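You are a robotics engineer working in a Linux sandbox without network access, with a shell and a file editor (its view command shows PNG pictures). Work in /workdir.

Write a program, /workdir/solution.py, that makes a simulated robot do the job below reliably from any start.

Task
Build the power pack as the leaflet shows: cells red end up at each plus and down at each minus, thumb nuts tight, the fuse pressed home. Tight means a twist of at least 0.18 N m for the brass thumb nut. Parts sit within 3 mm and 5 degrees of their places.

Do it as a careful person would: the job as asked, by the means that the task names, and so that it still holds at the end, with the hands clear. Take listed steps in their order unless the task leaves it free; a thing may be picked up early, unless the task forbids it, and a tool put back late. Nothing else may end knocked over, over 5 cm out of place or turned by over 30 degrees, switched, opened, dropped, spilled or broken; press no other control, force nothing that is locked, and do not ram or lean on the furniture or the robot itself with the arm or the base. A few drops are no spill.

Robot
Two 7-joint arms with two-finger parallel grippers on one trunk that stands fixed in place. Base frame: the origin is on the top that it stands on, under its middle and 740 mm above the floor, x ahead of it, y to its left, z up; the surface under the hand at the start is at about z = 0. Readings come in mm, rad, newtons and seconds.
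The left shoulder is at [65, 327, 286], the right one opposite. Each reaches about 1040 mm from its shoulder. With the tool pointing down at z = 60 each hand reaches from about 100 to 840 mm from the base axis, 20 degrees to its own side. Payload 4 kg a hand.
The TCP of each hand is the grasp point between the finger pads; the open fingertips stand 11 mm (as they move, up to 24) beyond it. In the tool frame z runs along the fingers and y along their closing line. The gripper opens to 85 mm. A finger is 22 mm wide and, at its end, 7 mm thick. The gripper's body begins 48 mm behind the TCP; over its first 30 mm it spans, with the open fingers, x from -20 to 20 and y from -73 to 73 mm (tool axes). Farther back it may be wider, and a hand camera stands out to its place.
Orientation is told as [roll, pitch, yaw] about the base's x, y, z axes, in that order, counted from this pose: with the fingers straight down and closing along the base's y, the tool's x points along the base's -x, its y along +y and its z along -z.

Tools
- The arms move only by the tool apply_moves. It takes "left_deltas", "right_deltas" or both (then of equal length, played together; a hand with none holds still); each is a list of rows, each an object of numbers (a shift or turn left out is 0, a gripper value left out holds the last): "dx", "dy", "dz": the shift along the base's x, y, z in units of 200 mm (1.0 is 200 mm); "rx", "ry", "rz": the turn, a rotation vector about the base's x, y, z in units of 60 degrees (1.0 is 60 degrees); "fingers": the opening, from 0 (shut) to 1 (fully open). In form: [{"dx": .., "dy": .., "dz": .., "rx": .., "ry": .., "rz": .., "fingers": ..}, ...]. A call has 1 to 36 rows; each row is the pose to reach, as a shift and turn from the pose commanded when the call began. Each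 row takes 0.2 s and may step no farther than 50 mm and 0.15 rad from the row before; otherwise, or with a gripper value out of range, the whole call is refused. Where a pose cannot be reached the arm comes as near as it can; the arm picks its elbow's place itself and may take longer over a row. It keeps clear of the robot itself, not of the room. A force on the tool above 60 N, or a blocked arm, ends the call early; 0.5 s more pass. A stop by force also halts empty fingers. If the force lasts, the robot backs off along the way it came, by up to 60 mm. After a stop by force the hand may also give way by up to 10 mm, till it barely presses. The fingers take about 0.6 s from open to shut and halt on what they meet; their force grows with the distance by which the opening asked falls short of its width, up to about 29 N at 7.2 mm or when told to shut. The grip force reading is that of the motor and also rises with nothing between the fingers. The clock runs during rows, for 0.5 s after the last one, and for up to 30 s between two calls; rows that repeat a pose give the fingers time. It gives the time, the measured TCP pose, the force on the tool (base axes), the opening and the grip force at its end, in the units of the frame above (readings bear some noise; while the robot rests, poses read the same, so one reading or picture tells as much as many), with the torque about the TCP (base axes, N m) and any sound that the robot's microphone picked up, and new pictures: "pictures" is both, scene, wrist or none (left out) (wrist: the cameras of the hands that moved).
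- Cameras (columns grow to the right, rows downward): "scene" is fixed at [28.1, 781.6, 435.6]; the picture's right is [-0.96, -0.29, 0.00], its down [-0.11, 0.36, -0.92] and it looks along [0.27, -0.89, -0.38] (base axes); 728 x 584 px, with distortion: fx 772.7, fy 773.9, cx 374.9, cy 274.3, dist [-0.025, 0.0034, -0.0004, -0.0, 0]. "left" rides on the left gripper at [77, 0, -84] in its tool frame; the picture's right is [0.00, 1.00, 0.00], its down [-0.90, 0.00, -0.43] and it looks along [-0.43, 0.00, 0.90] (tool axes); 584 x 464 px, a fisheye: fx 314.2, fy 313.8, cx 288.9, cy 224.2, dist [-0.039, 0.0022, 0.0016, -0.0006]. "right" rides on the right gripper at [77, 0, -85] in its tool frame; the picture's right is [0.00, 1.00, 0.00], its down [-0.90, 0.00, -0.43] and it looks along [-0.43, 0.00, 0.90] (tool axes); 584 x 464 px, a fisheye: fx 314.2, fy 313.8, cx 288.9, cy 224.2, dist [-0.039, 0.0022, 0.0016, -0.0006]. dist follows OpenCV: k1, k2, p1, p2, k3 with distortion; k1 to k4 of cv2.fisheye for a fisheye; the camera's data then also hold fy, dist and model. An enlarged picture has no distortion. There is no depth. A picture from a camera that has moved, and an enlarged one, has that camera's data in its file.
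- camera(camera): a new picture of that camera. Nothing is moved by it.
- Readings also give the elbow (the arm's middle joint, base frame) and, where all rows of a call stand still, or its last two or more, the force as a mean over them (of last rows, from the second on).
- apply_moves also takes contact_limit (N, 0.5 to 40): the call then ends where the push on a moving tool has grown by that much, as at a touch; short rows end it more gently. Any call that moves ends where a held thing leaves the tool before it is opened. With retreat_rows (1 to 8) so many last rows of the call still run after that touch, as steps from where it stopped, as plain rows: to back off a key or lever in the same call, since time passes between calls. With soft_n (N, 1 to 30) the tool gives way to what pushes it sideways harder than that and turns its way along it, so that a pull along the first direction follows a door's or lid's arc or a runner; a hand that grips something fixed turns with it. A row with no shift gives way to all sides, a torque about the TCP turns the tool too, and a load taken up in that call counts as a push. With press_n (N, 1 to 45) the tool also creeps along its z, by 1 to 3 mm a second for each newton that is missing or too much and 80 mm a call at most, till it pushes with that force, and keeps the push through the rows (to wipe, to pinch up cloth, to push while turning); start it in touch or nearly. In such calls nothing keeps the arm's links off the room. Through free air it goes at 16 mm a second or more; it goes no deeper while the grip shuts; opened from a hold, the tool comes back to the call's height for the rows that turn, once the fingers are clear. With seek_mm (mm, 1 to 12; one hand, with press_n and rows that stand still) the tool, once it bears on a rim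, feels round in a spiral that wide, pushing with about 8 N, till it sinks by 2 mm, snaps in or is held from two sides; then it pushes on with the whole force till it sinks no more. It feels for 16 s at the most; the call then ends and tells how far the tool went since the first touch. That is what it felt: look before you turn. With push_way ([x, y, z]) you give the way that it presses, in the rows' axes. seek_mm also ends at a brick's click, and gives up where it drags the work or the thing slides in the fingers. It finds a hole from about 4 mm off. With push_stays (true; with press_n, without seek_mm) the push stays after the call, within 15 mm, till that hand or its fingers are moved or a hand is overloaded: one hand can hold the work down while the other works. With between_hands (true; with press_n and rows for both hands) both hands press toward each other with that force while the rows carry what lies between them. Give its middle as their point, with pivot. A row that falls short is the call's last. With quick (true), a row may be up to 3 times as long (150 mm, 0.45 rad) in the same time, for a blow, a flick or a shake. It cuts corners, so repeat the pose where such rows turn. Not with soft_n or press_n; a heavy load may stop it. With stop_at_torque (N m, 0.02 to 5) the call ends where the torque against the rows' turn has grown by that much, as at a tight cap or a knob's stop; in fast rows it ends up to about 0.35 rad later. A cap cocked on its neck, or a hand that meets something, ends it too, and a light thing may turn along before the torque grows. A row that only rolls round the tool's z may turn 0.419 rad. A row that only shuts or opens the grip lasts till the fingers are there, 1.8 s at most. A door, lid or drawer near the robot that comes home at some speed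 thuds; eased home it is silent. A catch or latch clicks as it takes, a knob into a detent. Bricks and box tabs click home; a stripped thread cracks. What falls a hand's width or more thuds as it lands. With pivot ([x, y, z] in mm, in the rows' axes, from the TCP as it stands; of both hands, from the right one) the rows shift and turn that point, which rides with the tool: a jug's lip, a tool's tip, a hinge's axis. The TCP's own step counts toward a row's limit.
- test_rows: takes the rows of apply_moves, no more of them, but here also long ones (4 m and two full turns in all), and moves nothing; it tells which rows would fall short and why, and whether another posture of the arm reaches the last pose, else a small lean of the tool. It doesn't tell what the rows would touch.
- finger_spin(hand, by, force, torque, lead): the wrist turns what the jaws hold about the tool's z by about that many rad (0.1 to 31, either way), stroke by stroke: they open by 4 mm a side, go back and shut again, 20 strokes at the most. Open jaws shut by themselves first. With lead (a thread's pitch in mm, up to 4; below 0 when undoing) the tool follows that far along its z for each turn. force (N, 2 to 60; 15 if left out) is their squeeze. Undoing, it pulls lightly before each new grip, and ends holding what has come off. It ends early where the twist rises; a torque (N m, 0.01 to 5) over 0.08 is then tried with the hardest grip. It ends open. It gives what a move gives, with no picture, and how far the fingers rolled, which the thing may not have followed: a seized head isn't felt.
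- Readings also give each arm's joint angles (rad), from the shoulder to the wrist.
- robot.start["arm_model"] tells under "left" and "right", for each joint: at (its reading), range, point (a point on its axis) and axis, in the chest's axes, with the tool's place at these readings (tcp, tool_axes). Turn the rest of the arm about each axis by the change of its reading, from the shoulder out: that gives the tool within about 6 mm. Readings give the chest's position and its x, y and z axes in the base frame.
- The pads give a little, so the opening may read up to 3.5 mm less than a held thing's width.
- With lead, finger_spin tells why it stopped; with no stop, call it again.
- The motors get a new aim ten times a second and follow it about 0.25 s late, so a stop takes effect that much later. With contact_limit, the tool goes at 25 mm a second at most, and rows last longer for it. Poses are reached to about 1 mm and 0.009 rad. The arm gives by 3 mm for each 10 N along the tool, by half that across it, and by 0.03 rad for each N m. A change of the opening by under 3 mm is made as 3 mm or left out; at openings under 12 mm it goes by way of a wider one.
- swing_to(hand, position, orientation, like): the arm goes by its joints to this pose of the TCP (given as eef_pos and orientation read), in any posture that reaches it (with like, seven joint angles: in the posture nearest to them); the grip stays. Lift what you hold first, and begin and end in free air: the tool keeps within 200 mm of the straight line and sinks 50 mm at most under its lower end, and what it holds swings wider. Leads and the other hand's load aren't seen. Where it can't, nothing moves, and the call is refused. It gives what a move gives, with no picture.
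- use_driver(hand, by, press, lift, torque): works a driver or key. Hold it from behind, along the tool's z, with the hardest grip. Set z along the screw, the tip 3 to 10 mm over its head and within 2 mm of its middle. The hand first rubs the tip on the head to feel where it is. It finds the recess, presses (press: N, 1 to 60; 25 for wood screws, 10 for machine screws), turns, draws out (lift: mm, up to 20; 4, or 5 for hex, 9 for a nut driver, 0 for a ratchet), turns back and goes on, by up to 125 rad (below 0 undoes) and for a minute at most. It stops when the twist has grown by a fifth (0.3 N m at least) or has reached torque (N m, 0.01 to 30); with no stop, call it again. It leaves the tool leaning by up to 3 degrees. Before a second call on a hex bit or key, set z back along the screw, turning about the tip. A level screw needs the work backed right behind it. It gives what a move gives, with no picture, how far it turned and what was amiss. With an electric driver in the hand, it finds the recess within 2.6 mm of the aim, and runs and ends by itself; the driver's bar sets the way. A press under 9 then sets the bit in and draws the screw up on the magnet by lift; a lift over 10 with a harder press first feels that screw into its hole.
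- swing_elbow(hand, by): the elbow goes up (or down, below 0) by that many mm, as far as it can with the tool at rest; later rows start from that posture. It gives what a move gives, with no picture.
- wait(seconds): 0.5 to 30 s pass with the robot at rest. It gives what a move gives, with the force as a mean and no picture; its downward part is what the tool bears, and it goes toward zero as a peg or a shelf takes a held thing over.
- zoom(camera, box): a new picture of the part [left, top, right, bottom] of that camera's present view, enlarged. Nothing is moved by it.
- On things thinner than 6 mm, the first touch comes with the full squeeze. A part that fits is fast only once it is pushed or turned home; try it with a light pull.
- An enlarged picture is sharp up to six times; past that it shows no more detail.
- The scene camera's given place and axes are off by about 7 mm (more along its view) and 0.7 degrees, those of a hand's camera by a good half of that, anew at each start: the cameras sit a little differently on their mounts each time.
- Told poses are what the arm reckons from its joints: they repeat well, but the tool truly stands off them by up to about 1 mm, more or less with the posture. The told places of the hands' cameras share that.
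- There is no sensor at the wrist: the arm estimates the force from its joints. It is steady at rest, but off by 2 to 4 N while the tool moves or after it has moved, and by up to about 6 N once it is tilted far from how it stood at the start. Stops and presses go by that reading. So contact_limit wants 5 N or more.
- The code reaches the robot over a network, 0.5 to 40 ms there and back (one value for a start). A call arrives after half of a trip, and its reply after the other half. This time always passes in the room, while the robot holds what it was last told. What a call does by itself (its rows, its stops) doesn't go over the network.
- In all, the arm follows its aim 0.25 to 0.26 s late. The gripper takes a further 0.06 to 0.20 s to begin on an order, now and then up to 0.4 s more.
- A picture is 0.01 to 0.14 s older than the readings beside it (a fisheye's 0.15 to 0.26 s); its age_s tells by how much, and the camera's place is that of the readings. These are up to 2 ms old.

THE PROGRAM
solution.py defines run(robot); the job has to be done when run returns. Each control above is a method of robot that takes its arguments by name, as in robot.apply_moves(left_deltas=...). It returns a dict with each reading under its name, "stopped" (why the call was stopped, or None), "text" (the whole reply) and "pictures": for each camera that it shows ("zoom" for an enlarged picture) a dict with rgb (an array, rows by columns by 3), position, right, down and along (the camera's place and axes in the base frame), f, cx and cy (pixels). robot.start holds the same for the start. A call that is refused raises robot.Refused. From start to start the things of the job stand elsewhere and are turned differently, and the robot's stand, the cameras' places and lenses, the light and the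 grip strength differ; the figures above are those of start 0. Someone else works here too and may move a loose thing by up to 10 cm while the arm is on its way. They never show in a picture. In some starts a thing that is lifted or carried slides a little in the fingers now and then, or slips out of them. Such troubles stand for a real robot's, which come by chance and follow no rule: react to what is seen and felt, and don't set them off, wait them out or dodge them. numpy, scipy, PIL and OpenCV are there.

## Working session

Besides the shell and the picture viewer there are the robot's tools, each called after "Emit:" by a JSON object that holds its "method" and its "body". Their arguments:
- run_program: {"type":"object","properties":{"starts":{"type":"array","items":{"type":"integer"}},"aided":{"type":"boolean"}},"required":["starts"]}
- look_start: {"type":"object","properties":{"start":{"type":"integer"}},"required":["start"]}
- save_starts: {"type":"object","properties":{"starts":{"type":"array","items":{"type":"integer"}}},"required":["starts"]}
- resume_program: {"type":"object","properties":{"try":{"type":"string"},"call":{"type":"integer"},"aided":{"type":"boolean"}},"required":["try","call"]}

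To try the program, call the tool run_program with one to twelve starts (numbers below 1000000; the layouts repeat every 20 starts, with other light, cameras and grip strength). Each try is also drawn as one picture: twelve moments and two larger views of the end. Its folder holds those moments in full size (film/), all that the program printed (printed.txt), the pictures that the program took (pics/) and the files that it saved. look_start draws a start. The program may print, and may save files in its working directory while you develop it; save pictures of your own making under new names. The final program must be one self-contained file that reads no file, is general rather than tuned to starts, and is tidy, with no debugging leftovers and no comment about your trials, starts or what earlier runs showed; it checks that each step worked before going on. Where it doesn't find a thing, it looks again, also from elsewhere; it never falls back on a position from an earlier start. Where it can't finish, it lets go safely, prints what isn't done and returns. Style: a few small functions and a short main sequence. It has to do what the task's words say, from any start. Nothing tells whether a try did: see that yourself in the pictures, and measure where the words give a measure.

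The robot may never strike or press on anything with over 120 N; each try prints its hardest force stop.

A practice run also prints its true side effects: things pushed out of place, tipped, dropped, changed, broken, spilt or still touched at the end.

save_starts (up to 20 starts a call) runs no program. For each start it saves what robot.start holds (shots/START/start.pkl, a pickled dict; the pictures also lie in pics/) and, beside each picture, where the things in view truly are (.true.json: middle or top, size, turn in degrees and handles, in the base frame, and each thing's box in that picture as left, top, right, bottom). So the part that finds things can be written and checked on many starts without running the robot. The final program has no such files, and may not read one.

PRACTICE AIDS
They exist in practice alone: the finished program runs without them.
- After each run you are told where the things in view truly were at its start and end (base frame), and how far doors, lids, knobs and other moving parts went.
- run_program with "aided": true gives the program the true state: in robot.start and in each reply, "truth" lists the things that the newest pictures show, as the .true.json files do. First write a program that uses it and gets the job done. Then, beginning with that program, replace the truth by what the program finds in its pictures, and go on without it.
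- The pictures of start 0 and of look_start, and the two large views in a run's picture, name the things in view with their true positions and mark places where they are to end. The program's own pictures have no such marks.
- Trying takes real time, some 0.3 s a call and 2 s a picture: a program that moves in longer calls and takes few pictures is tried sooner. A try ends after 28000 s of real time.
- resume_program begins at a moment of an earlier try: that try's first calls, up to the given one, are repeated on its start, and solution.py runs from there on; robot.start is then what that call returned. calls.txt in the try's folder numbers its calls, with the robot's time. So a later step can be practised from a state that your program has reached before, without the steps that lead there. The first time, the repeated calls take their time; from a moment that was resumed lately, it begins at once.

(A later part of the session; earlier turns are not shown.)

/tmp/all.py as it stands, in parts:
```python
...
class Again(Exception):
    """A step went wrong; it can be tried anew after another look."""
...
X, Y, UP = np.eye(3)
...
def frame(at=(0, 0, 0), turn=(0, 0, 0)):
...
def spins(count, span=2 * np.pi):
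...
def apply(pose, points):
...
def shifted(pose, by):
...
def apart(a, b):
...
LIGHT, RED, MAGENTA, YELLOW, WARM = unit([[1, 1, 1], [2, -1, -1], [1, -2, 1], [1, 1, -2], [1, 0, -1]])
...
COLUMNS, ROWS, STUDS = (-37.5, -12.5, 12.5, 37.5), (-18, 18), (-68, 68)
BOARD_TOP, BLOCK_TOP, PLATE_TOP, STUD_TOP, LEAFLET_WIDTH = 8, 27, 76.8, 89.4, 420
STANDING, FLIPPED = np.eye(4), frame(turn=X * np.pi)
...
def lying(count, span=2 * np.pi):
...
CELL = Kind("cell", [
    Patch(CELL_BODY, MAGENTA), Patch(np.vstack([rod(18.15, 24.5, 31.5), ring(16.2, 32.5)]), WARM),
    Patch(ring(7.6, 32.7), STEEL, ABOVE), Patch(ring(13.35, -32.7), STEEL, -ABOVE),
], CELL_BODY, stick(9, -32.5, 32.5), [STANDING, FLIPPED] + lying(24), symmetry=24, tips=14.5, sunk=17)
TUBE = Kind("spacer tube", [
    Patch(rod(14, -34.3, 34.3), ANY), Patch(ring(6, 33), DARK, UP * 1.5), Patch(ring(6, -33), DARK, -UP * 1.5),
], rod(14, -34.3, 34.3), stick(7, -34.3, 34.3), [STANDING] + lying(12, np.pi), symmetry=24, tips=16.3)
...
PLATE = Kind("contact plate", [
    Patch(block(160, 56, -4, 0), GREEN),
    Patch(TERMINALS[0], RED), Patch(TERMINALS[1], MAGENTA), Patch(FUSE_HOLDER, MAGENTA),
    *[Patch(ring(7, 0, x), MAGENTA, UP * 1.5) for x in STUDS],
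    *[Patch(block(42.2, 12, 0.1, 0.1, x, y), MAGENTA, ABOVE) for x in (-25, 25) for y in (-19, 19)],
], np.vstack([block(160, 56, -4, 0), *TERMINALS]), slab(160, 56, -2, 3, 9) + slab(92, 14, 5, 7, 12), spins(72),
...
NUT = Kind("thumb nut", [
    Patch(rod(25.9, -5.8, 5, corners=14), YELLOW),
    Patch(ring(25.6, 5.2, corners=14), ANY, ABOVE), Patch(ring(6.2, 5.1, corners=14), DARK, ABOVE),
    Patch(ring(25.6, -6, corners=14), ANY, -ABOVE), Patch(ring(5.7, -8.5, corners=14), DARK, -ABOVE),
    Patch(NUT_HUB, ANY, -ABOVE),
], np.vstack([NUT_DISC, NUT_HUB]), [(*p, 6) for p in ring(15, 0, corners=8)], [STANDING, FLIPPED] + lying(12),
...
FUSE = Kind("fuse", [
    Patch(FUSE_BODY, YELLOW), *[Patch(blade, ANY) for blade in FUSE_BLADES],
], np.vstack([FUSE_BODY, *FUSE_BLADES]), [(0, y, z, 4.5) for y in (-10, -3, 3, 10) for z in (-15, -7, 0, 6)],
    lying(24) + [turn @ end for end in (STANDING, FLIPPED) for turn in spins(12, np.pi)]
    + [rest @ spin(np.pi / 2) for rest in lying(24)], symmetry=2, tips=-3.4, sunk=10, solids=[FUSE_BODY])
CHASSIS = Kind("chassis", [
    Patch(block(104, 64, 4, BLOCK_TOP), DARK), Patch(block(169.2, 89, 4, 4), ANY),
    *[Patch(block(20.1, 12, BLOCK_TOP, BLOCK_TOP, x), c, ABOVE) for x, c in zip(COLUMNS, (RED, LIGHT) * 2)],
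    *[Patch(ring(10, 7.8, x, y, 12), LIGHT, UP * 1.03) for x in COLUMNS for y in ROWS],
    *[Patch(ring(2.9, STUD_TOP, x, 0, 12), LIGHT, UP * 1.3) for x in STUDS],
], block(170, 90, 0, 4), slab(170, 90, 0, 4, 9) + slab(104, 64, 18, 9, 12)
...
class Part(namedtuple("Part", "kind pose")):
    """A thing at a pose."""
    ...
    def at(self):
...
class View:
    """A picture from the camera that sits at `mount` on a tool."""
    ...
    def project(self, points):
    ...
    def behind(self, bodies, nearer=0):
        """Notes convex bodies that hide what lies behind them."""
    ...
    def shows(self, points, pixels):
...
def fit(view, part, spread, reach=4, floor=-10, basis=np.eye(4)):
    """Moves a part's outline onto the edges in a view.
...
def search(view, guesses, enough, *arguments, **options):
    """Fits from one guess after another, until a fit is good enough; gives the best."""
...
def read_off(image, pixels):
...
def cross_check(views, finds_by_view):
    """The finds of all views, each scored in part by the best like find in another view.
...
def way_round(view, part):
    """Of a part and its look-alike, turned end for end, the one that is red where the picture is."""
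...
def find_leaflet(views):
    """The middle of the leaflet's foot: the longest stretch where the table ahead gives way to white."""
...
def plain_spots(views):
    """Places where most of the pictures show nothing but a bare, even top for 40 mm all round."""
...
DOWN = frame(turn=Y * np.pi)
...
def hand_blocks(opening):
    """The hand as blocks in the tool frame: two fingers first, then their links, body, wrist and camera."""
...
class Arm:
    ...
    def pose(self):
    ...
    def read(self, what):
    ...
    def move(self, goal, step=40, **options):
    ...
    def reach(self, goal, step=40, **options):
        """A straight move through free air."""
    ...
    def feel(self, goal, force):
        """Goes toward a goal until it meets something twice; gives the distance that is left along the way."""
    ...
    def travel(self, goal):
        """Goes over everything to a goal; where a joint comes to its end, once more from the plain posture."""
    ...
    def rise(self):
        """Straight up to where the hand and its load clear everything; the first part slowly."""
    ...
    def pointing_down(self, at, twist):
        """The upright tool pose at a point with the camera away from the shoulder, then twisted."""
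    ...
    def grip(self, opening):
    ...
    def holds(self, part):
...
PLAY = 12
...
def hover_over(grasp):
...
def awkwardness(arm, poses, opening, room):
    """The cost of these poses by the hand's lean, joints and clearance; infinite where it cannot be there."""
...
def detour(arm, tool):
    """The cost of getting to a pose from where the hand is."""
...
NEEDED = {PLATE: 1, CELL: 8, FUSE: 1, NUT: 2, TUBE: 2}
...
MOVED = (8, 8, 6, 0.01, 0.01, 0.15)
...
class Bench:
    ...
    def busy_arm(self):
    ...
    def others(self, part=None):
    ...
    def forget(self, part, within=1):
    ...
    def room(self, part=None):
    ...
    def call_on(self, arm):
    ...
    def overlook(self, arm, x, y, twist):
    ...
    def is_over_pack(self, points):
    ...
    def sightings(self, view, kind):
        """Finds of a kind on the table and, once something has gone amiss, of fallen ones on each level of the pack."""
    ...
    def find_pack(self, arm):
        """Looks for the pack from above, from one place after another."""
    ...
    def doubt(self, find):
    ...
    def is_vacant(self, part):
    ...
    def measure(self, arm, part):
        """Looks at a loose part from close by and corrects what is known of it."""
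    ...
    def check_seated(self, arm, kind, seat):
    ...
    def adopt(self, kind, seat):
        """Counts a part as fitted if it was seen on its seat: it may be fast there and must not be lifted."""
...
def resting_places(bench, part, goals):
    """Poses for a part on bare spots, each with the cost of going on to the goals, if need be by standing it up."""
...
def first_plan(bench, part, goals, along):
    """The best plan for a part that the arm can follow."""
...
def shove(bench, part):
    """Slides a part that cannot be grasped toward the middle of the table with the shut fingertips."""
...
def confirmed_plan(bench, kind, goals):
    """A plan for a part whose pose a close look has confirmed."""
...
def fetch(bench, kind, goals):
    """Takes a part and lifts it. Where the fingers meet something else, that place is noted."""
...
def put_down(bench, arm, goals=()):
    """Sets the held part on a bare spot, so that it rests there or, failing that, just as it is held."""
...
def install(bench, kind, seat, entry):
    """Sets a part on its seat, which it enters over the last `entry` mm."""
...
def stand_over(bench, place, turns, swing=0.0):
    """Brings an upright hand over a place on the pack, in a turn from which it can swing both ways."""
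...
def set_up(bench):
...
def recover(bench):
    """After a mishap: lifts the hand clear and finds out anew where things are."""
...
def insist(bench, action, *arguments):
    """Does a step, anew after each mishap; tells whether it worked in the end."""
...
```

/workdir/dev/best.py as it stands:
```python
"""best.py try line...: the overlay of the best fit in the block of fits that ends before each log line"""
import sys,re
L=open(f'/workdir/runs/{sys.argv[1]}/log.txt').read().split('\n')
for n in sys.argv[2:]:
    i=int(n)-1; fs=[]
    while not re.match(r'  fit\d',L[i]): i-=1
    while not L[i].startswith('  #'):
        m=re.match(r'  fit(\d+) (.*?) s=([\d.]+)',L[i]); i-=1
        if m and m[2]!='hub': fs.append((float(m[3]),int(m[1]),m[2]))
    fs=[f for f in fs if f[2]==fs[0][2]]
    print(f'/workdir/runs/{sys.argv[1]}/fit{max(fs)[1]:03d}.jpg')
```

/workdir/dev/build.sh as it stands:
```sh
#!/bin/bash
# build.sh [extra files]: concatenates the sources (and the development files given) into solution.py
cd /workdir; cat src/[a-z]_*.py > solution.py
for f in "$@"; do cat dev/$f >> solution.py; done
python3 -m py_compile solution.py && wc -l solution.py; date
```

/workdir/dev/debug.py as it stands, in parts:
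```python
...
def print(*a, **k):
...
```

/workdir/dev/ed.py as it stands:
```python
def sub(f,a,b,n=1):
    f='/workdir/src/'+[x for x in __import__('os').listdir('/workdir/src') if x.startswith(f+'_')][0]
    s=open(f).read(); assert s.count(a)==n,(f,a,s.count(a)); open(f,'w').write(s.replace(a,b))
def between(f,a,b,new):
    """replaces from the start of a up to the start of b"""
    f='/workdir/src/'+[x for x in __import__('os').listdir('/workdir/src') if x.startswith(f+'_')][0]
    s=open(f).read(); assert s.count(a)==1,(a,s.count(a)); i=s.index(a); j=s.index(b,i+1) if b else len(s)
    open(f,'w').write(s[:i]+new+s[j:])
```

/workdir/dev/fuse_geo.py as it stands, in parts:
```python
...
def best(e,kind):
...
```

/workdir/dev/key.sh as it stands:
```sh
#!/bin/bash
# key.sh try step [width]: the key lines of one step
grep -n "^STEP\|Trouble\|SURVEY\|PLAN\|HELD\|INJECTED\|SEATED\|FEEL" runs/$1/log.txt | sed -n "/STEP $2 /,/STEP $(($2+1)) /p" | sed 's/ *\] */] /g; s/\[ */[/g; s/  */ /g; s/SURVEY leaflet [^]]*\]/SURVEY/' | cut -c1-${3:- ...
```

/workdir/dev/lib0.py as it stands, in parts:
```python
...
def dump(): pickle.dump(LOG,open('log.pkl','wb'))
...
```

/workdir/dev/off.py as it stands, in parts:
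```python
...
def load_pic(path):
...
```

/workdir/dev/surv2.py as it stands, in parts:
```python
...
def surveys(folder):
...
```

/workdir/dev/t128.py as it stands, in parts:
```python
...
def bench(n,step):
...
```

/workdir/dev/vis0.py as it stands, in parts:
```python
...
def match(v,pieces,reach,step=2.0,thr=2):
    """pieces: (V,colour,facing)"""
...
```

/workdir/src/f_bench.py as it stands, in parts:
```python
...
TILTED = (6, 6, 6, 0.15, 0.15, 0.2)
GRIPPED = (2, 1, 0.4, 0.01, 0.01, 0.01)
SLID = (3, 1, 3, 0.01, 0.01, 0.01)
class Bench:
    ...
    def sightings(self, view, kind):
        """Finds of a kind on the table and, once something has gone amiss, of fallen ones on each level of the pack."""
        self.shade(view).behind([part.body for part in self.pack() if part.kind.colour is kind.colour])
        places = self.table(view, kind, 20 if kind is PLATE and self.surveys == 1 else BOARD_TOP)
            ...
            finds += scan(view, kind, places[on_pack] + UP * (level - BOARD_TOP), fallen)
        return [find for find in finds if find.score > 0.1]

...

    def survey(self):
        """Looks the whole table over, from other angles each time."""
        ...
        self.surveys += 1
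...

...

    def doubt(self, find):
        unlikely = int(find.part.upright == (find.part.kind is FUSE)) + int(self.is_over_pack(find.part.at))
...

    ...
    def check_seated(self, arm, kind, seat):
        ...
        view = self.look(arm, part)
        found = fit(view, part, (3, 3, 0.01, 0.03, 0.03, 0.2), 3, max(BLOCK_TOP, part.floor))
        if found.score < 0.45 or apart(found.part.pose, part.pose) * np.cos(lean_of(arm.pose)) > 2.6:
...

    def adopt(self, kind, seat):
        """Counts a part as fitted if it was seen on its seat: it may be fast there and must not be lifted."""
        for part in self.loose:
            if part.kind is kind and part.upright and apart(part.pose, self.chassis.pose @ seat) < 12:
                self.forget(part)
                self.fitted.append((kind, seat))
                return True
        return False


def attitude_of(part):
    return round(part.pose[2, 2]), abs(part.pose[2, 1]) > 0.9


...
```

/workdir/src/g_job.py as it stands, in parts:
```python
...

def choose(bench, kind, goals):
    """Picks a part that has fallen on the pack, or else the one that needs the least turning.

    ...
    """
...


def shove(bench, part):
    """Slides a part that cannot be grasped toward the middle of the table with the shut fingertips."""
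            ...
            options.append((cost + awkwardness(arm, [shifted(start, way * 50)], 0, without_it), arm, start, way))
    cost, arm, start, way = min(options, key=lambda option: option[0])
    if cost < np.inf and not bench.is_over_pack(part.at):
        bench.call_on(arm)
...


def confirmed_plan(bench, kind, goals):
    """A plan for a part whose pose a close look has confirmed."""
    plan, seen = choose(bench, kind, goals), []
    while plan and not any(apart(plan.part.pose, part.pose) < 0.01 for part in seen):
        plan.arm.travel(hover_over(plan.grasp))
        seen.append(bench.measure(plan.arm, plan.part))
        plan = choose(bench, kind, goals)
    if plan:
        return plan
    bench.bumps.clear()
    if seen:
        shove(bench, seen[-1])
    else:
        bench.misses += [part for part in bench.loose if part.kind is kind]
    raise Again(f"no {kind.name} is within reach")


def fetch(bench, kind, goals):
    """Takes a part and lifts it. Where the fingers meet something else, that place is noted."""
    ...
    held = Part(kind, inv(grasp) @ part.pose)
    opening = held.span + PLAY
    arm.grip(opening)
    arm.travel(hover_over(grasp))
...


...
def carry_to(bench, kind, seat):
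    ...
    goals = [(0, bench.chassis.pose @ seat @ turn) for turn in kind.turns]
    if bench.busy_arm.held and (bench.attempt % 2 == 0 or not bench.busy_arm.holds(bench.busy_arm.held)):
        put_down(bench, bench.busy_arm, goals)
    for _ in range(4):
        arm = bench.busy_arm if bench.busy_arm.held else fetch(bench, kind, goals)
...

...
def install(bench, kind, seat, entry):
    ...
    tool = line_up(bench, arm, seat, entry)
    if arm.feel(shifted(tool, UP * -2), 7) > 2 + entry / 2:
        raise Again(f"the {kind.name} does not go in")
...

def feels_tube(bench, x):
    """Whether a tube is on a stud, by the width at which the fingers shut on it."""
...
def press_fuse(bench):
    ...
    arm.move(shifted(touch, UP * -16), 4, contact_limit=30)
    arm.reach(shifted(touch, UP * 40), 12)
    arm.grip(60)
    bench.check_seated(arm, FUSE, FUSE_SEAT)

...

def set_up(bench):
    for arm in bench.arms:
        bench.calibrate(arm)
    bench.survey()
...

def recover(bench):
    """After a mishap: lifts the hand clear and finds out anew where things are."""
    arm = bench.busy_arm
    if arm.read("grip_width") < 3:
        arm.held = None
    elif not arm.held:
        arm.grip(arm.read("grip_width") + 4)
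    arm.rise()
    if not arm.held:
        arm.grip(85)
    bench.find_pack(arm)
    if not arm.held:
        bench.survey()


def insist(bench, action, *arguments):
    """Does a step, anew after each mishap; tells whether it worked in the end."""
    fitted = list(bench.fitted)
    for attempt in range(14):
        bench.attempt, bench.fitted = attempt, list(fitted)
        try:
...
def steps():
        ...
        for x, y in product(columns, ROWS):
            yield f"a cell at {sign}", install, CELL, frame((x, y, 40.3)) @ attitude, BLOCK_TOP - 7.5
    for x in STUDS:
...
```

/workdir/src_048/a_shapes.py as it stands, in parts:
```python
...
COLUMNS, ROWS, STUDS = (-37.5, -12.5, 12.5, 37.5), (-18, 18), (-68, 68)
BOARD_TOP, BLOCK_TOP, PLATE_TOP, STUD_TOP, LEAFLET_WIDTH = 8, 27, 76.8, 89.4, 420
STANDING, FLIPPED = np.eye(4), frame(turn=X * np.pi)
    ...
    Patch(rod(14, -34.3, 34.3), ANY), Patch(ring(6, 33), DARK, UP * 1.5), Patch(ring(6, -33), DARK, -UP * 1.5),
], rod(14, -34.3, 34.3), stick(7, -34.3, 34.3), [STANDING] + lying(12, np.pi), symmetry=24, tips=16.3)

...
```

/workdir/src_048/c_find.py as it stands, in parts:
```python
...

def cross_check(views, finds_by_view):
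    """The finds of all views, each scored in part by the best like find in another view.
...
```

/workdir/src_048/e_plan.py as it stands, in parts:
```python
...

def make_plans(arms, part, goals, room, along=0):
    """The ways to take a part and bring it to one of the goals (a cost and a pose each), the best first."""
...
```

```bash
cd /workdir && cat > dev/twell.py <<'E'
exec(open('/workdir/dev/off.py').read())
import re
from multiprocessing import Pool
K={k.name:k for k in (CELL,TUBE,PLATE,NUT,FUSE,CHASSIS)}
vec=lambda s:np.array(s.split(),float)
def overviews(D):
    L=open(D+'log.txt').read().split('\n'); step=0
    pics=sorted([(int(os.path.basename(j).split('_')[0]),j[:-5],np.array(json.load(open(j))['position'])) for j in glob.glob(D+'pics/*_zoom.json')],key=lambda q:q[0]); used=0
    for i,l in enumerate(L[:-3]):
        if l.startswith('STEP'): step=int(l.split()[1])
        if 0<step<11 and l.startswith('  #') and re.match(r'  fit\d+ chassis',L[i+1]):
            p=re.search(r' (l|r) .* p\[(.*?)\] o\[(.*?)\]',l); tool=frame(vec(p[2])); tool[:3,:3]=Rotation.from_euler('xyz',np.radians(vec(p[3]))).as_matrix(); tool=tool@DOWN
            st=pickle.load(open(D+'step%02d.pkl'%step,'rb')); mount=st['arms'][p[1]=='r'][0]
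            c=[q for q in pics if q[0]>used and norm(q[2]-(tool@mount)[:3,3])<9]
            if not c: continue
            used=c[0][0]; w=float(re.search(r' w([\d.]+)/',l)[1])
            if tool[2,3]>260 and w>80: yield step,st,c[0][1],tool,mount
def one(D):
    out=[]
    for step,st,pic,tool,mount in list(overviews(D))[:6]:
        P=load_pic(pic); new=lambda:View(P,tool,mount).behind(apply(tool,hand_blocks(84)[:5]),60)
        cells=[s for k,s in st['fitted'] if k=='cell']; ch=Part(CHASSIS,st['chassis'][1]); f=fit(new().behind([Part(CELL,ch.pose@s).body for s in cells]),ch,MOVED,8)
        if f.score<.6: continue
        for x,y in product(COLUMNS,ROWS):
            mine=[s for s in cells if norm(s[:2,3]-(x,y))<1]; v=new().behind([Part(CELL,f.part.pose@s).body for s in cells if norm(s[:2,3]-(x,y))>1]); sc=[]
            for floor in (27,66):
                for att in (STANDING,FLIPPED):
                    part=Part(CELL,f.part.pose@frame((x,y,40.3))@att); g=fit(v,part,(2,2,.01,.02,.02,.2),3,floor); sc.append(g.score)
            wr=way_round(v,Part(CELL,f.part.pose@frame((x,y,40.3)))).pose[2,2]
            out.append((D[5:-1],step,x,y,round(mine[0][2,2]) if mine else 0,sc,round(wr),pic))
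    return out
if __name__=='__main__':
    R=sum(Pool(8).map(one,sorted(glob.glob('runs/0[45][019]_*/'))),[]); pickle.dump(R,open('/tmp/well.pkl','wb'))
    for name,i in (('floor27',0),('floor66',2)):
        pos=np.array([r[5][i+(r[4]<0)] for r in R if r[4]]); neg=sorted([(round(float(max(r[5][i:i+2])),2),r[0][:3]+r[0][9:],r[1],r[2],r[3]) for r in R if not r[4]])
        print(name,'pos',len(pos),np.percentile(pos,[0,1,5,50]),'neg',len(neg),[n for n in neg[-26:]])
    print('way_round wrong',sum(r[6]!=r[4] for r in R if r[4]))
E
nproc; time python3 dev/twell.py
```

```text
2multiprocessing.pool.RemoteTraceback: 
"""
Traceback (most recent call last):
  File "/workdir/dev/twell.py", line 20, in one
    for step,st,pic,tool,mount in list(overviews(D))[:6]:
                                  ~~~~^^^^^^^^^^^^^^
  File "/workdir/dev/twell.py", line 7, in overviews
    L=open(D+'log.txt').read().split('\n'); step=0
      ~~~~^^^^^^^^^^^^^
FileNotFoundError: [Errno 2] No such file or directory: 'runs/040_start109/log.txt'
"""

The above exception was the direct cause of the following exception:

Traceback (most recent call last):
  File "/workdir/dev/twell.py", line 33, in <module>
    R=sum(Pool(8).map(one,sorted(glob.glob('runs/0[45][019]_*/'))),[]); pickle.dump(R,open('/tmp/well.pkl','wb'))
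          ~~~~~~~~~~~^^^^^^^^^^^^^^^^^^^^^^^^^^^^^^^^^^^^^^^^^^^^^
FileNotFoundError: [Errno 2] No such file or directory: 'runs/040_start109/log.txt'

real	0m20.625s
user	0m38.539s
sys	0m1.123s
```

```bash
cd /workdir && sed -i "s#sorted(glob.glob('runs/0\[45\]\[019\]_\*/'))#sorted(glob.glob('runs/041_*/')+glob.glob('runs/049_*/')+glob.glob('runs/050_*/'))#; s/Pool(8)/Pool(2)/" dev/twell.py && time python3 dev/twell.py
```

```text
floor27 pos 365 [0.01 0.61 0.69 0.87] neg 195 [(0.09, '041105', 1, 12.5, -18), (0.09, '049205', 6, 37.5, 18), (0.09, '049213', 7, 37.5, 18), (0.09, '049216', 3, -12.5, -18), (0.09, '050223', 3, -12.5, 18), (0.09, '050228', 2, 12.5, -18), (0.11, '041115', 1, -12.5, -18), (0.11, '049205', 6, 37.5, -18), (0.12, '050238', 3, 12.5, -18), (0.15, '041115', 1, -37.5, -18), (0.17, '049215', 4, -12.5, -18), (0.22, '050221', 3, 12.5, 18), (0.24, '049213', 2, 12.5, 18), (0.68, '050230', 6, -12.5, 18), (0.8, '050231', 8, 37.5, 18), (0.82, '049206', 8, 37.5, 18), (0.83, '050227', 5, -12.5, -18), (0.84, '050233', 8, 37.5, 18), (0.87, '050223', 3, 12.5, -18), (0.88, '050230', 6, -12.5, 18), (0.88, '050238', 3, 12.5, -18), (0.9, '050230', 6, -12.5, 18), (0.92, '050220', 3, 12.5, -18), (0.96, '050227', 5, -12.5, -18), (0.96, '050228', 4, 12.5, 18), (0.98, '050225', 7, 37.5, -18)]
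floor66 pos 365 [0.02 0.48 0.68 0.92] neg 195 [(0.16, '049215', 4, -12.5, -18), (0.16, '049217', 3, 37.5, -18), (0.16, '050223', 3, -12.5, -18), (0.16, '050223', 3, 37.5, -18), (0.17, '041105', 1, -37.5, 18), (0.17, '041115', 1, -37.5, -18), (0.17, '041115', 1, -12.5, -18), (0.17, '050238', 3, 12.5, -18), (0.19, '049205', 6, 37.5, -18), (0.19, '049213', 7, 37.5, 18), (0.19, '050228', 2, 12.5, -18), (0.22, '050221', 3, 12.5, 18), (0.27, '049213', 2, 12.5, 18), (0.71, '050230', 6, -12.5, 18), (0.73, '050231', 8, 37.5, 18), (0.81, '050233', 8, 37.5, 18), (0.89, '049206', 8, 37.5, 18), (0.91, '050223', 3, 12.5, -18), (0.91, '050227', 5, -12.5, -18), (0.93, '050227', 5, -12.5, -18), (0.95, '050230', 6, -12.5, 18), (0.95, '050230', 6, -12.5, 18), (0.95, '050238', 3, 12.5, -18), (0.98, '050220', 3, 12.5, -18), (0.98, '050228', 4, 12.5, 18), (1.0, '050225', 7, 37.5, -18)]
way_round wrong 2
real	0m18.174s
user	0m33.570s
sys	0m0.297s
```

```bash
cd /workdir && cat > dev/tplain.py <<'E'
exec(open('/workdir/dev/surv2.py').read().split("if __name__")[0])
from multiprocessing import Pool
def blot(f):
    v=f.source; p=apply(f.part.pose,np.outer(np.linspace(-27,27,28),UP)); px=v.project(p); s=v.shows(p,px)
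    L=np.log(read_off(v.rgb,px[s])+20)
    return (np.std(L@LIGHT), (L@LIGHT).mean()-np.median(np.log(v.rgb[::8,::8]+20)@LIGHT)) if s.any() else (9,0)
def one(D):
    out=[]; L=open(D+'/log.txt').read().split('\n'); idx=[i for i,l in enumerate(L) if l.startswith('SURVEY')]; n=0
    for j,(b,views,s,l) in enumerate(surveys(D)):
        if s not in (9,10) or n>1: continue
        n+=1; true=[]; last=None
        for x in L[idx[j]:]:
            m=re.match(r'  PLAN spacer tube \[(.*?)\]',x)
            if m: last=np.array(m[1].split(),float)
            if 'HELD spacer' in x and last is not None: true.append(last); last=None
            if x.startswith('STEP 11') or 'INJECTED' in x: break
        b.leaflet=find_leaflet(views); finds=sorted(cross_check(views,[b.sightings(v,TUBE) for v in views]),key=b.doubt); seen=[]
        for f in finds:
            if all(apart(f.part.pose,g.part.pose)>20 for g in seen): seen.append(f)
            if len(seen)>9: break
        for f in seen:
            out.append((D[5:8]+D[-3:],s,f.part.at.astype(int).tolist(),round(f.part.pose[2,2]),round(float(f.score),2),*np.round(blot(f),2).tolist(),any(norm((t-f.part.at)[:2])<12 and abs(t[2]-f.part.at[2])<15 for t in true)))
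    return out
if __name__=='__main__':
    R=sum(Pool(2).map(one,[d for d in sorted(glob.glob('runs/049_*')+glob.glob('runs/050_*')) if re.search('INJECTED.*spacer',open(d+'/log.txt').read())]),[])
    pickle.dump(R,open('/tmp/plain.pkl','wb'))
    print('true lying'); [print(r) for r in R if r[-1] and not r[3]]
    print('true standing',[r[4:7] for r in R if r[-1] and r[3]])
    print('false, by score - 1.0*std'); [print(r) for r in sorted((r for r in R if not r[-1]),key=lambda r:r[5]*(not r[3])-r[4])[:22]]
    print('false',np.percentile([r[5] for r in R if not r[-1] and not r[3]],[5,25,50]))
E
time python3 dev/tplain.py
```

```text
true lying
true standing [(0.88, 0.71, 0.31), (0.82, 0.18, 0.48), (0.76, 0.67, 0.32), (0.79, 0.13, 0.42), (0.82, 0.79, 0.27), (0.83, 0.37, 0.53), (0.81, 0.91, -0.06), (0.85, 0.91, 0.01), (0.6, 0.15, 0.22), (0.83, 0.63, -0.55), (0.86, 0.38, 0.63), (0.87, 0.09, 0.49), (0.8, 0.13, 0.45), (0.86, 0.17, 0.62), (0.88, 0.78, 0.26), (0.84, 0.16, 0.58), (0.85, 0.77, 0.36)]
false, by score - 1.0*std
('050222', 9, [340, -272, 42], 1, 0.86, 0.17, 0.62, False)
('050222', 9, [337, -272, 42], 1, 0.81, 0.14, 0.49, False)
('049205', 9, [317, -112, 42], 1, 0.67, 0.17, 0.08, False)
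('050225', 9, [317, -110, 42], 1, 0.67, 0.51, -0.35, False)
('049217', 10, [425, -210, 42], 1, 0.66, 0.43, -1.73, False)
('049216', 9, [375, -265, 42], 1, 0.65, 0.55, -1.55, False)
('050222', 9, [512, -135, 15], 0, 0.67, 0.02, 0.86, False)
('050238', 10, [392, -167, 42], 1, 0.64, 0.02, 0.42, False)
('049206', 9, [380, -260, 42], 1, 0.62, 0.42, -1.78, False)
('049217', 10, [440, -185, 42], 1, 0.62, 0.04, 0.33, False)
('050228', 10, [392, -87, 42], 1, 0.62, 0.16, 0.0, False)
('050231', 9, [180, -82, 42], 1, 0.62, 0.27, 0.04, False)
('049212', 9, [505, 145, 15], 0, 0.63, 0.03, 0.88, False)
('050222', 9, [507, -115, 15], 0, 0.62, 0.02, 0.68, False)
('050234', 10, [512, -150, 15], 0, 0.62, 0.02, 0.82, False)
('050238', 10, [370, -205, 42], 1, 0.6, 0.12, -1.04, False)
('050222', 9, [112, 155, 42], 1, 0.58, 0.03, -0.49, False)
('050228', 10, [505, -87, 15], 0, 0.61, 0.03, 0.76, False)
('050233', 9, [522, -112, 15], 0, 0.6, 0.02, 0.72, False)
('050223', 10, [512, -97, 15], 0, 0.6, 0.03, 0.75, False)
('049214', 10, [400, -90, 42], 1, 0.56, 0.1, 0.59, False)
('050238', 10, [390, -215, 42], 1, 0.56, 0.18, 0.36, False)
false [0.03 0.27 0.34]
real	2m29.031s
user	4m34.575s
sys	0m1.000s
```

```bash
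cd /workdir && python3 - <<'E'
exec(open('dev/ed.py').read())
sub('a','[STANDING] + lying(12, np.pi), symmetry=24, tips=16.3)','[STANDING] + lying(24, np.pi), symmetry=24, tips=16.3)')
sub('c','''def cross_check(views, finds_by_view):''','''def blotchiness(find):
    """How much the brightness varies along a lying tube. A true one is plain, unlike a label or a row of bars."""
    if find.part.kind is not TUBE or find.part.upright:
        return 0
    view, points = find.source, apply(find.part.pose, np.outer(np.arange(-27, 28, 2), UP))
    pixels = view.project(points)
    shown = view.shows(points, pixels)
    return np.std(np.log(read_off(view.rgb, pixels[shown]) + 20) @ LIGHT) if shown.any() else 1


def cross_check(views, finds_by_view):''')
sub('f','''        return [find for find in finds if find.score > 0.1]''','''        return [find._replace(score=find.score - blotchiness(find)) for find in finds if find.score > 0.1]''')
E
python3 dev/t223.py runs/050_start223 spac 9 "(439,32,11)"; dev/key.sh 050_start222 9 250 | grep -v FEEL | head -12;  python3 dev/t223.py runs/050_start222 spac 9 "(439,32,11)" | tail -1
```

```text
view [363.6   37.16 354.81] [([440, 35, 15], 0, 0.6), ([437, 32, 34], 0, 0.52), ([440, 32, 15], 0, 0.47)] best [([440, 35, 15], 0.6)]
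view [299.97 329.99 353.99] [([447, 40, 15], 0, 0.15), ([447, 35, 15], 0, 0.12), ([450, 37, 15], 0, 0.1)] best [([257, 302, 42], 0.58)]
view [307.75 175.54 354.41] [] best [([310, 227, 42], 0.52)]
view [361.53 -34.26 354.39] [([442, 32, 15], 0, 0.68), ([440, 25, 34], 0, 0.58), ([440, 32, 15], 0, 0.48)] best [([337, -322, 42], 0.84)]
view [ 301.6  -324.14  354.67] [] best [([337, -322, 42], 0.81)]
view [ 308.11 -179.    354.59] [] best [([337, -320, 42], 0.88)]
[([337, -320, 42], 1, 0.86, 0.86), ([442, 32, 15], 0, 0.65, 0.45), ([422, -257, 42], 1, 0.44, 0.44), ([310, 227, 42], 1, 0.43, 0.43), ([300, 305, 42], 1, 0.42, 0.42), ([425, -237, 42], 1, 0.39, 0.39), ([257, 302, 42], 1, 0.39, 0.39)]
754:STEP 9 fit_tube real 1083
756: PLAN spacer tube [257.5 -85. 15.] [318.09 -25.29 38.15] None 0.7s 
757: PLAN spacer tube [257.5 -85. 15.] [200. 0. 38.3] None 0.5s 
758:Trouble: no spacer tube is within reach.
771:SURVEY spots 23 [('cont', 434, -336, 1), ('fuse', 210, -265, 1), ('thum', 190, -425, 1), ('thum', 252, -215, 1), ('spac', 332, -375, 1), ('spac', 337, -272, 1)] 
781: PLAN spacer tube [332.5 -375. 42.3] [319.01 -25.66 39.23] ('right', 1.39, 'lean', 10, 10) 10.8s 
819: PLAN spacer tube [333.06 -373.21 42.3] [319.01 -25.66 39.23] ('right', 0.6, 'lean', 10, 10) 10.5s 
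853: HELD spacer tube s=0.34 d [0.46 0.67 0.23] turn [-0.7 0. 0.1] 
854:Trouble: the spacer tube is not in the fingers as it was.
868:SURVEY spots 26 [('cont', 438, -336, 1), ('fuse', 202, -275, 0), ('thum', 250, -215, 1), ('thum', 190, -425, 1), ('spac', 332, -375, 1), ('spac', 337, -275, 1)] 
878: PLAN spacer tube [332.5 -375. 42.3] [318.87 -26.19 38.53] ('right', 1.38, 'lean', 10, 10) 10.9s 
916: PLAN spacer tube [332.48 -373.4 42.3] [318.87 -26.19 38.53] ('right', 0.6, 'lean', 10, 10) 9.7s 
[([332, -372, 42], 1, 0.87, 0.87), ([340, -272, 42], 1, 0.86, 0.86), ([267, 252, 42], 1, 0.44, 0.44), ([312, 235, 42], 1, 0.43, 0.43), ([422, -297, 42], 1, 0.4, 0.4), ([512, -107, 15], 0, 0.49, 0.39), ([510, -152, 15], 0, 0.49, 0.39)]
```

```bash
cd /workdir && sed -n 819,856p runs/050_start222/log.txt | grep -v "^  fit" | sed 's/ M\[[^]]*\]//; s/ q\[[^]]*\]//; s/  */ /g' | cut -c1-200; sed -n 819,856p runs/050_start222/log.txt | grep "^  fit" | head -1;  sed -n 1557,1648p runs/050_start222/log.txt | grep -v "^  fit" | sed 's/ M\[[^]]*\]//; s/ q\[[^]]*\]//; s/  */ /g' | cut -c1-200 | tail -8; python3 dev/tile.py 2 480 $(python3 dev/best.py 050_start222 853 1647)
```

```text
 PLAN spacer tube [ 333.06 -373.21 42.3 ] [319.01 -25.66 39.23] ('right', 0.6, 'lean', 10, 10) 10.5s 
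 #362 619.9 r apply n1 p[ 337.7 -383.8 132.8] o[ 0.2 -10.1 119.6] F[-0.4 1. 0.5] w25.5/0.0
 #363 620.9 r apply n2 p[ 338.1 -382.7 132.6] o[ 0.2 -10.1 116.6] F[ 1.9 1.6 -0.4] w25.5/0.1
 #364 621.6 r apply n1 p[ 335.3 -377.9 104.3] o[ 0.3 -10.2 116.7] F[ 1.1 -0.4 0.7] w25.5/0.0
 #365 623.0 r apply n3 {'contact_limit': 7} p[ 333.8 -375.3 84.3] o[ 0.3 -10.1 116.6] F[2.3 0.9 2.1] w25.5/0.0
 FEEL left 0.1
 #366 624.1 r apply n1 p[ 334.7 -374.7 84.6] o[ 0.2 -10.1 116.6] F[1.5 1.2 2.4] w13.7/25.6
 #367 625.5 r apply n8 p[ 334.7 -374.6 140.8] o[ 0.1 -10. 116.6] F[ 0.6 0.8 -2.3] w0.0/20.9 stopped in row 5 (right hand): the held thing left the tool; the commanded pose is now the measured one
 HELD spacer tube s=0.34 d [0.46 0.67 0.23] turn [-0.7 0. 0.1]
Trouble: the spacer tube is not in the fingers as it was.
 #370 628.1 r apply n2 p[ 334.5 -375.1 156.6] o[ 0.2 -10.1 116.6] F[-0.6 0.4 -3.4] w0.0/20.6
 #371 629.4 r apply n1 p[ 334.7 -375.1 156.7] o[ 0.2 -10.1 116.6] F[-0.6 0.4 -3.3] w84.7/0.1
  fit527 spacer tube s=0.34 at[ 333.17 -373.32   97.8 ] d[ 0.51  0.67 -0.03] turn[-0.6  0.   0.5] z[0.01 0.01 1.  ]
 #848 1957.4 r apply n9 p[352.2 68.4 83.7] o[ 0.5 42.3 135.1] F[1.7 1.6 3.1] w41.0/0.0
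 #849 1958.3 r apply n2 p[371.4 48. 52.8] o[ 0.5 42.3 135.1] F[-0.6 2. 2.7] w41.0/0.1
 #850 1960.5 r apply n5 {'contact_limit': 7} p[390.6 29.1 23.7] o[ 0.4 42.3 135. ] F[-0.7 4.7 4.4] w41.0/0.4
 FEEL left -0.1
 #851 1961.4 r apply n1 p[390.9 29.8 24.7] o[ 0.2 42.3 134.9] F[0. 4.8 5.4] w29.3/25.9
 #852 1962.8 r apply n9 p[390.1 28.7 80.2] o[ 0.5 42.2 135.2] F[1.1 1.2 0.3] w0.0/14.8 stopped in row 5 (right hand): the held thing left the tool; the commanded pose is now the measured one
 HELD fuse s=0.03 d [ 0.77 -0.01 0.59] turn [ 0. 0. -0.]
Trouble: the fuse is not in the fingers as it was.
```

View /workdir/dev/v.png

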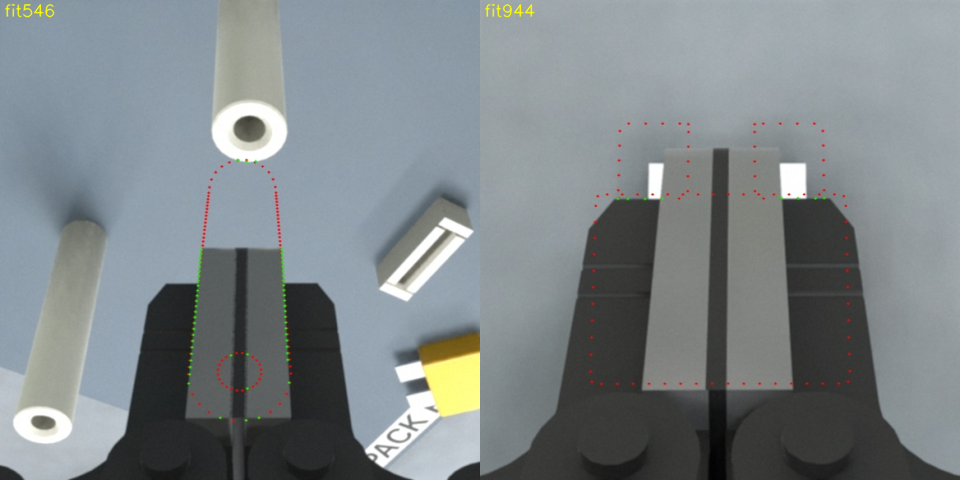

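```bash
cd /workdir && python3 - <<'E'
exec(open('dev/ed.py').read())
# wells
sub('a','BOARD_TOP, BLOCK_TOP, PLATE_TOP, STUD_TOP, LEAFLET_WIDTH = 8, 27, 76.8, 89.4, 420','BOARD_TOP, BLOCK_TOP, PLATE_TOP, STUD_TOP, CELL_MIDDLE, LEAFLET_WIDTH = 8, 27, 76.8, 89.4, 40.3, 420')
sub('f','''GRIPPED = (2''','''SEATED = (3, 3, 0.01, 0.03, 0.03, 0.2)
GRIPPED = (2''')
sub('f','fit(view, part, (3, 3, 0.01, 0.03, 0.03, 0.2), 3,','fit(view, part, SEATED, 3,')
between('f','    def survey(self):','    def doubt(self','''    def note_strays(self, view):
        """Lists the cells that have fallen into wells."""
        for x, y in product(COLUMNS, ROWS):
            cell = way_round(view, Part(CELL, self.chassis.pose @ frame((x, y, CELL_MIDDLE))))
            if self.is_vacant(cell) and fit(view, cell, SEATED, 3, BLOCK_TOP).score > 0.5:
                self.loose.append(cell)

    def survey(self):
        """Looks the whole table over, from other angles each time."""
        turn, shift = 0.5 * np.sin(2.4 * self.surveys), 50 * np.sin(1.7 * self.surveys)
        self.surveys += 1
        self.take_stock([self.overlook(arm, 300 + shift, y * arm.side, twist + turn)
                         for arm in sorted(self.arms, key=lambda arm: arm.parked)
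                         for y, twist in ((20, -0.6), (250, -1.2), (250, 1.5))])

    def take_stock(self, views):
        """Lists the parts that are not yet accounted for."""
        self.leaflet, spots = find_leaflet(views), list(plain_spots(views))
        self.spots = spots if len(spots) > 15 else spots + self.spots
        for kind, needed in NEEDED.items():
            missing = needed - sum(part.kind is kind for part in self.others())
            finds = cross_check(views, [self.sightings(view, kind) for view in views]) if missing else []
            for part, score, view in sorted(finds, key=self.doubt):
                if missing and score > 0.2 and self.is_vacant(part) and view.shows(part.at, view.project(part.at)):
                    self.loose.append(part)
                    views = [view.behind([] if kind is PLATE else [part.body]) for view in views]
                    missing -= 1

''')
between('f','    def adopt(self','def attitude_of','''    def adopt(self, kind, seat):
        """Counts a part as fitted if it was seen on its seat: it may be fast there and must not be lifted."""
        for part in self.loose:
            in_place = part.kind is kind and part.upright and apart(part.pose, self.chassis.pose @ seat) < 12
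            if in_place and (kind is not CELL or part.pose[2, 2] * seat[2, 2] > 0):
                self.forget(part)
                self.fitted.append((kind, seat))
                return True
        return False


''')
sub('g','''def set_up(bench):
''','''def set_up(bench):
    bench.loose = []
''')
between('g','def recover(bench):','def insist(','''def recover(bench):
    """After a mishap: lifts the hand clear and, with a load only every other time, finds out anew where things are."""
    arm = bench.busy_arm
    if arm.read("grip_width") < 3:
        arm.held = None
    elif not arm.held:
        arm.grip(arm.read("grip_width") + 4)
    arm.rise()
    if arm.held and arm.holds(arm.held) and bench.attempt % 2:
        bench.find_pack(arm)
        return
    if arm.held:
        put_down(bench, arm)
    arm.grip(85)
    bench.loose = []
    bench.note_strays(bench.find_pack(arm).source.view)
    bench.survey()


''')
sub('g','''    if bench.busy_arm.held and (bench.attempt % 2 == 0 or not bench.busy_arm.holds(bench.busy_arm.held)):
        put_down(bench, bench.busy_arm, goals)
''','')
sub('g','''> 2 + entry / 2:''','''> min(10, 2 + entry / 2):''')
sub('g','''    opening = held.span + PLAY
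    arm.grip(opening)''','''    opening = held.span + (PLAY / 2 if bench.is_over_pack(part.at) else PLAY)
    arm.grip(opening)''')
sub('g','''def feels_tube(bench, x):''','''def fit_cell(bench, seat):
    """Sets a cell in its well, unless one that fell already stands there the right way up."""
    if bench.adopt(CELL, seat):
        arm, _ = stand_over(bench, seat[:3, 3] + UP * 50, spins(4))
        bench.check_seated(arm, CELL, seat)
    else:
        install(bench, CELL, seat, BLOCK_TOP - 7.5)


def feels_tube(bench, x):''')
sub('g','''install, CELL, frame((x, y, 40.3)) @ attitude, BLOCK_TOP - 7.5''','''fit_cell, frame((x, y, CELL_MIDDLE)) @ attitude''')
sub('g','''    arm.reach(shifted(touch, UP * 40), 12)
    arm.grip(60)
''','''    proud = arm.pose[2, 3] - touch[2, 3]
    arm.reach(shifted(touch, UP * 40), 12)
    if proud > 1.3:
        raise Again("the fuse stands proud of its holder")
    arm.grip(60)
''')
between('g','def choose(bench','def shove(','''def candidates(bench, kind, goals):
    """The parts of a kind that have fallen on the pack, or else all of them, those that need the least turning first."""
    parts = sorted((p for p in bench.loose if p.kind is kind), key=lambda p: -round(p.pose[2, 2] * goals[0][1][2, 2]))
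    if not parts:
        raise Again(f"no {kind.name} is to be seen")
    return [part for part in parts if bench.is_over_pack(part.at)] or parts


def choose(bench, kind, goals):
    """A plan that takes a part to a goal or, failing that, to a better place, if there is any."""
    parts, stages = candidates(bench, kind, goals), {}
    for along, by_stages, (i, part) in product((0, 1 / 3, -1 / 3, 1 / 6, -1 / 6), (False, True), enumerate(parts)):
        if by_stages and i not in stages:
            stages[i] = resting_places(bench, part, goals)
        plan = first_plan(bench, part, stages[i] if by_stages else goals, along)
        if plan:
            return plan
    return None


def inspect(bench, part):
    """Measures a part from above, with the hand that gets there best."""
    def cost(option):
        return awkwardness(option[0], [option[1]], 85, bench.room()) + detour(*option)

    arm, tool = min(((arm, arm.pointing_down(np.r_[part.at[:2], 160], twist))
                     for arm, twist in product(bench.arms, (0, 1.2, -1.2, 2.2, -2.2))), key=cost)
    bench.call_on(arm)
    arm.travel(tool)
    return bench.measure(arm, part)


''')
between('g','def confirmed_plan(','def fetch(','''def confirmed_plan(bench, kind, goals):
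    """A plan for a part whose pose a close look has confirmed."""
    plan, seen = choose(bench, kind, goals), []
    if not plan:
        seen.append(inspect(bench, candidates(bench, kind, goals)[0]))
        plan = choose(bench, kind, goals)
    while plan and not any(apart(plan.part.pose, part.pose) < 0.01 for part in seen):
        plan.arm.travel(hover_over(plan.grasp))
        seen.append(bench.measure(plan.arm, plan.part))
        plan = choose(bench, kind, goals)
    if plan:
        return plan
    bench.bumps.clear()
    shove(bench, seen[-1])
    raise Again(f"no {kind.name} is within reach")


''')
sub('g','''    cost, arm, start, way = min(options, key=lambda option: option[0])
''','''    cost, arm, start, way = min(options, key=lambda option: option[0], default=[np.inf] * 4)
''')
E
awk 'length>120{print FILENAME": "FNR}' src/*; grep -n "surveys" src/*
```

```text
src/g_job.py: 36
src/f_bench.py:24:        self.surveys, self.attempt = 0, 0
src/f_bench.py:90:        places = self.table(view, kind, 20 if kind is PLATE and self.surveys == 1 else BOARD_TOP)
src/f_bench.py:92:        finds = scan(view, kind, places if self.surveys > 1 else places[~on_pack], kind.rests)
src/f_bench.py:93:        for level in (BLOCK_TOP, PLATE_TOP, PLATE_TOP + 10) if self.surveys > 1 and on_pack.any() else ():
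src/f_bench.py:157:        turn, shift = 0.5 * np.sin(2.4 * self.surveys), 50 * np.sin(1.7 * self.surveys)
src/f_bench.py:158:        self.surveys += 1
```

```bash
cd /workdir && python3 - <<'E'
exec(open('dev/ed.py').read())
sub('g','''    """The parts of a kind that have fallen on the pack, or else all of them, those that need the least turning first."""''','''    """The parts of a kind that have fallen on the pack, or else all; first those that need the least turning."""''')
between('g','def inspect(','def shove(','''def inspect(bench, part):
    """Takes a look from above at a part that seems out of reach, and doubts it from now on."""
    bench.misses.append(part)
    tools = [(arm, arm.pointing_down(np.r_[part.at[:2], 160], twist)) for arm in bench.arms for twist in (0, 1.5, -1.5)]
    cost, arm, tool = cheapest((awkwardness(arm, [tool], 85, bench.room()) + detour(arm, tool), arm, tool)
                               for arm, tool in tools)
    bench.call_on(arm)
    arm.travel(tool)
    return bench.measure(arm, part)


''')
sub('g','''    cost, arm, start, way = min(options, key=lambda option: option[0], default=[np.inf] * 4)
    if cost < np.inf and not bench.is_over_pack(part.at):
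        bench.call_on(arm)
        arm.grip(0)
        arm.travel(shifted(start, UP * 60))
        arm.feel(start, 7)
        arm.move(shifted(arm.aim, UP * 2 + way * 50), 8, contact_limit=7)
''','''    arm, start, way = cheapest(options)
    bench.call_on(arm)
    arm.grip(0)
    arm.travel(shifted(start, UP * 60))
    arm.feel(start, 7)
    arm.move(shifted(arm.aim, UP * 2 + way * 50), 8, contact_limit=7)
''')
sub('g','''    cost, arm, tool = cheapest((awkwardness(arm, [tool], 85, bench.room()) + detour(arm, tool), arm, tool)
                               for arm, tool in tools)
''','''    arm, tool = cheapest((awkwardness(arm, [t], 85, bench.room()) + detour(arm, t), arm, t) for arm, t in tools)
''')
sub('g','''    shove(bench, seen[-1])
''','''    if not bench.is_over_pack(seen[-1].at):
        shove(bench, seen[-1])
''')
sub('e','''def make_plans(''','''def cheapest(options):
    """Of options that begin with their cost, the rest of the best one."""
    cost, *choice = min(options, key=lambda option: option[0], default=[np.inf])
    if cost == np.inf:
        raise Again("neither hand can get there")
    return choice


def make_plans(''')
sub('g','''    opening = held.span + (PLAY / 2 if bench.is_over_pack(part.at) else PLAY)
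''','''    in_well = kind is CELL and part.upright and bench.is_over_pack(part.at)
    opening = held.span + (PLAY / 2 if in_well else PLAY)
''')
E
awk 'length>120{print FILENAME": "FNR}' src/*; for s in 227 230 223 231 222; do echo $s; grep -n "INJECTED" -B1 runs/050_start$s/log.txt | grep -o "#[0-9]* [0-9.]*\|tool [a-z ]*" | tr '\n' ' '; echo; done; grep -n . runs/050_start227/calls.txt | sed -n '200,203p' | cut -c1-150
```

```text
227
#180 290.3 tool cell hover  
230
#211 337.5 tool cell hover  
223
#130 221.7 tool cell hover  #332 507.7 tool spacer tube hover  
231
#260 404.2 tool cell hover  #328 525.7 tool spacer tube hover  #407 670.4 tool contact plate side  #836 1835.4 tool thumb nut descent  #973 2308.0 tool fuse hover  
222
#81 168.0 tool cell descent  #420 743.1 tool spacer tube hover  #499 897.2 tool contact plate hover  #716 1472.6 tool thumb nut hover  #899 2068.2 tool fuse hover  
200:200 323.8 s camera
201:201 326.5 s apply_moves
202:202 327.5 s wait
203:203 327.5 s camera
```

```bash
cd /workdir && dev/build.sh debug.py exp17.py && python3 - <<'E'
exec(open('/workdir/dev/off.py').read())
import ast,collections,re
s=open('/tmp/all.py').read(); t=ast.parse(s)
names=collections.Counter(re.findall(r'[A-Za-z_]\w*',s))
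defs=[n.name for n in ast.walk(t) if isinstance(n,(ast.FunctionDef,ast.ClassDef))]+[x.id for n in t.body if isinstance(n,ast.Assign) for tt in n.targets for x in ast.walk(tt) if isinstance(x,ast.Name)]
print([d for d in defs if names[d]<2])
E
```

```text
1708 solution.py
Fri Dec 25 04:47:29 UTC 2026
[]
```

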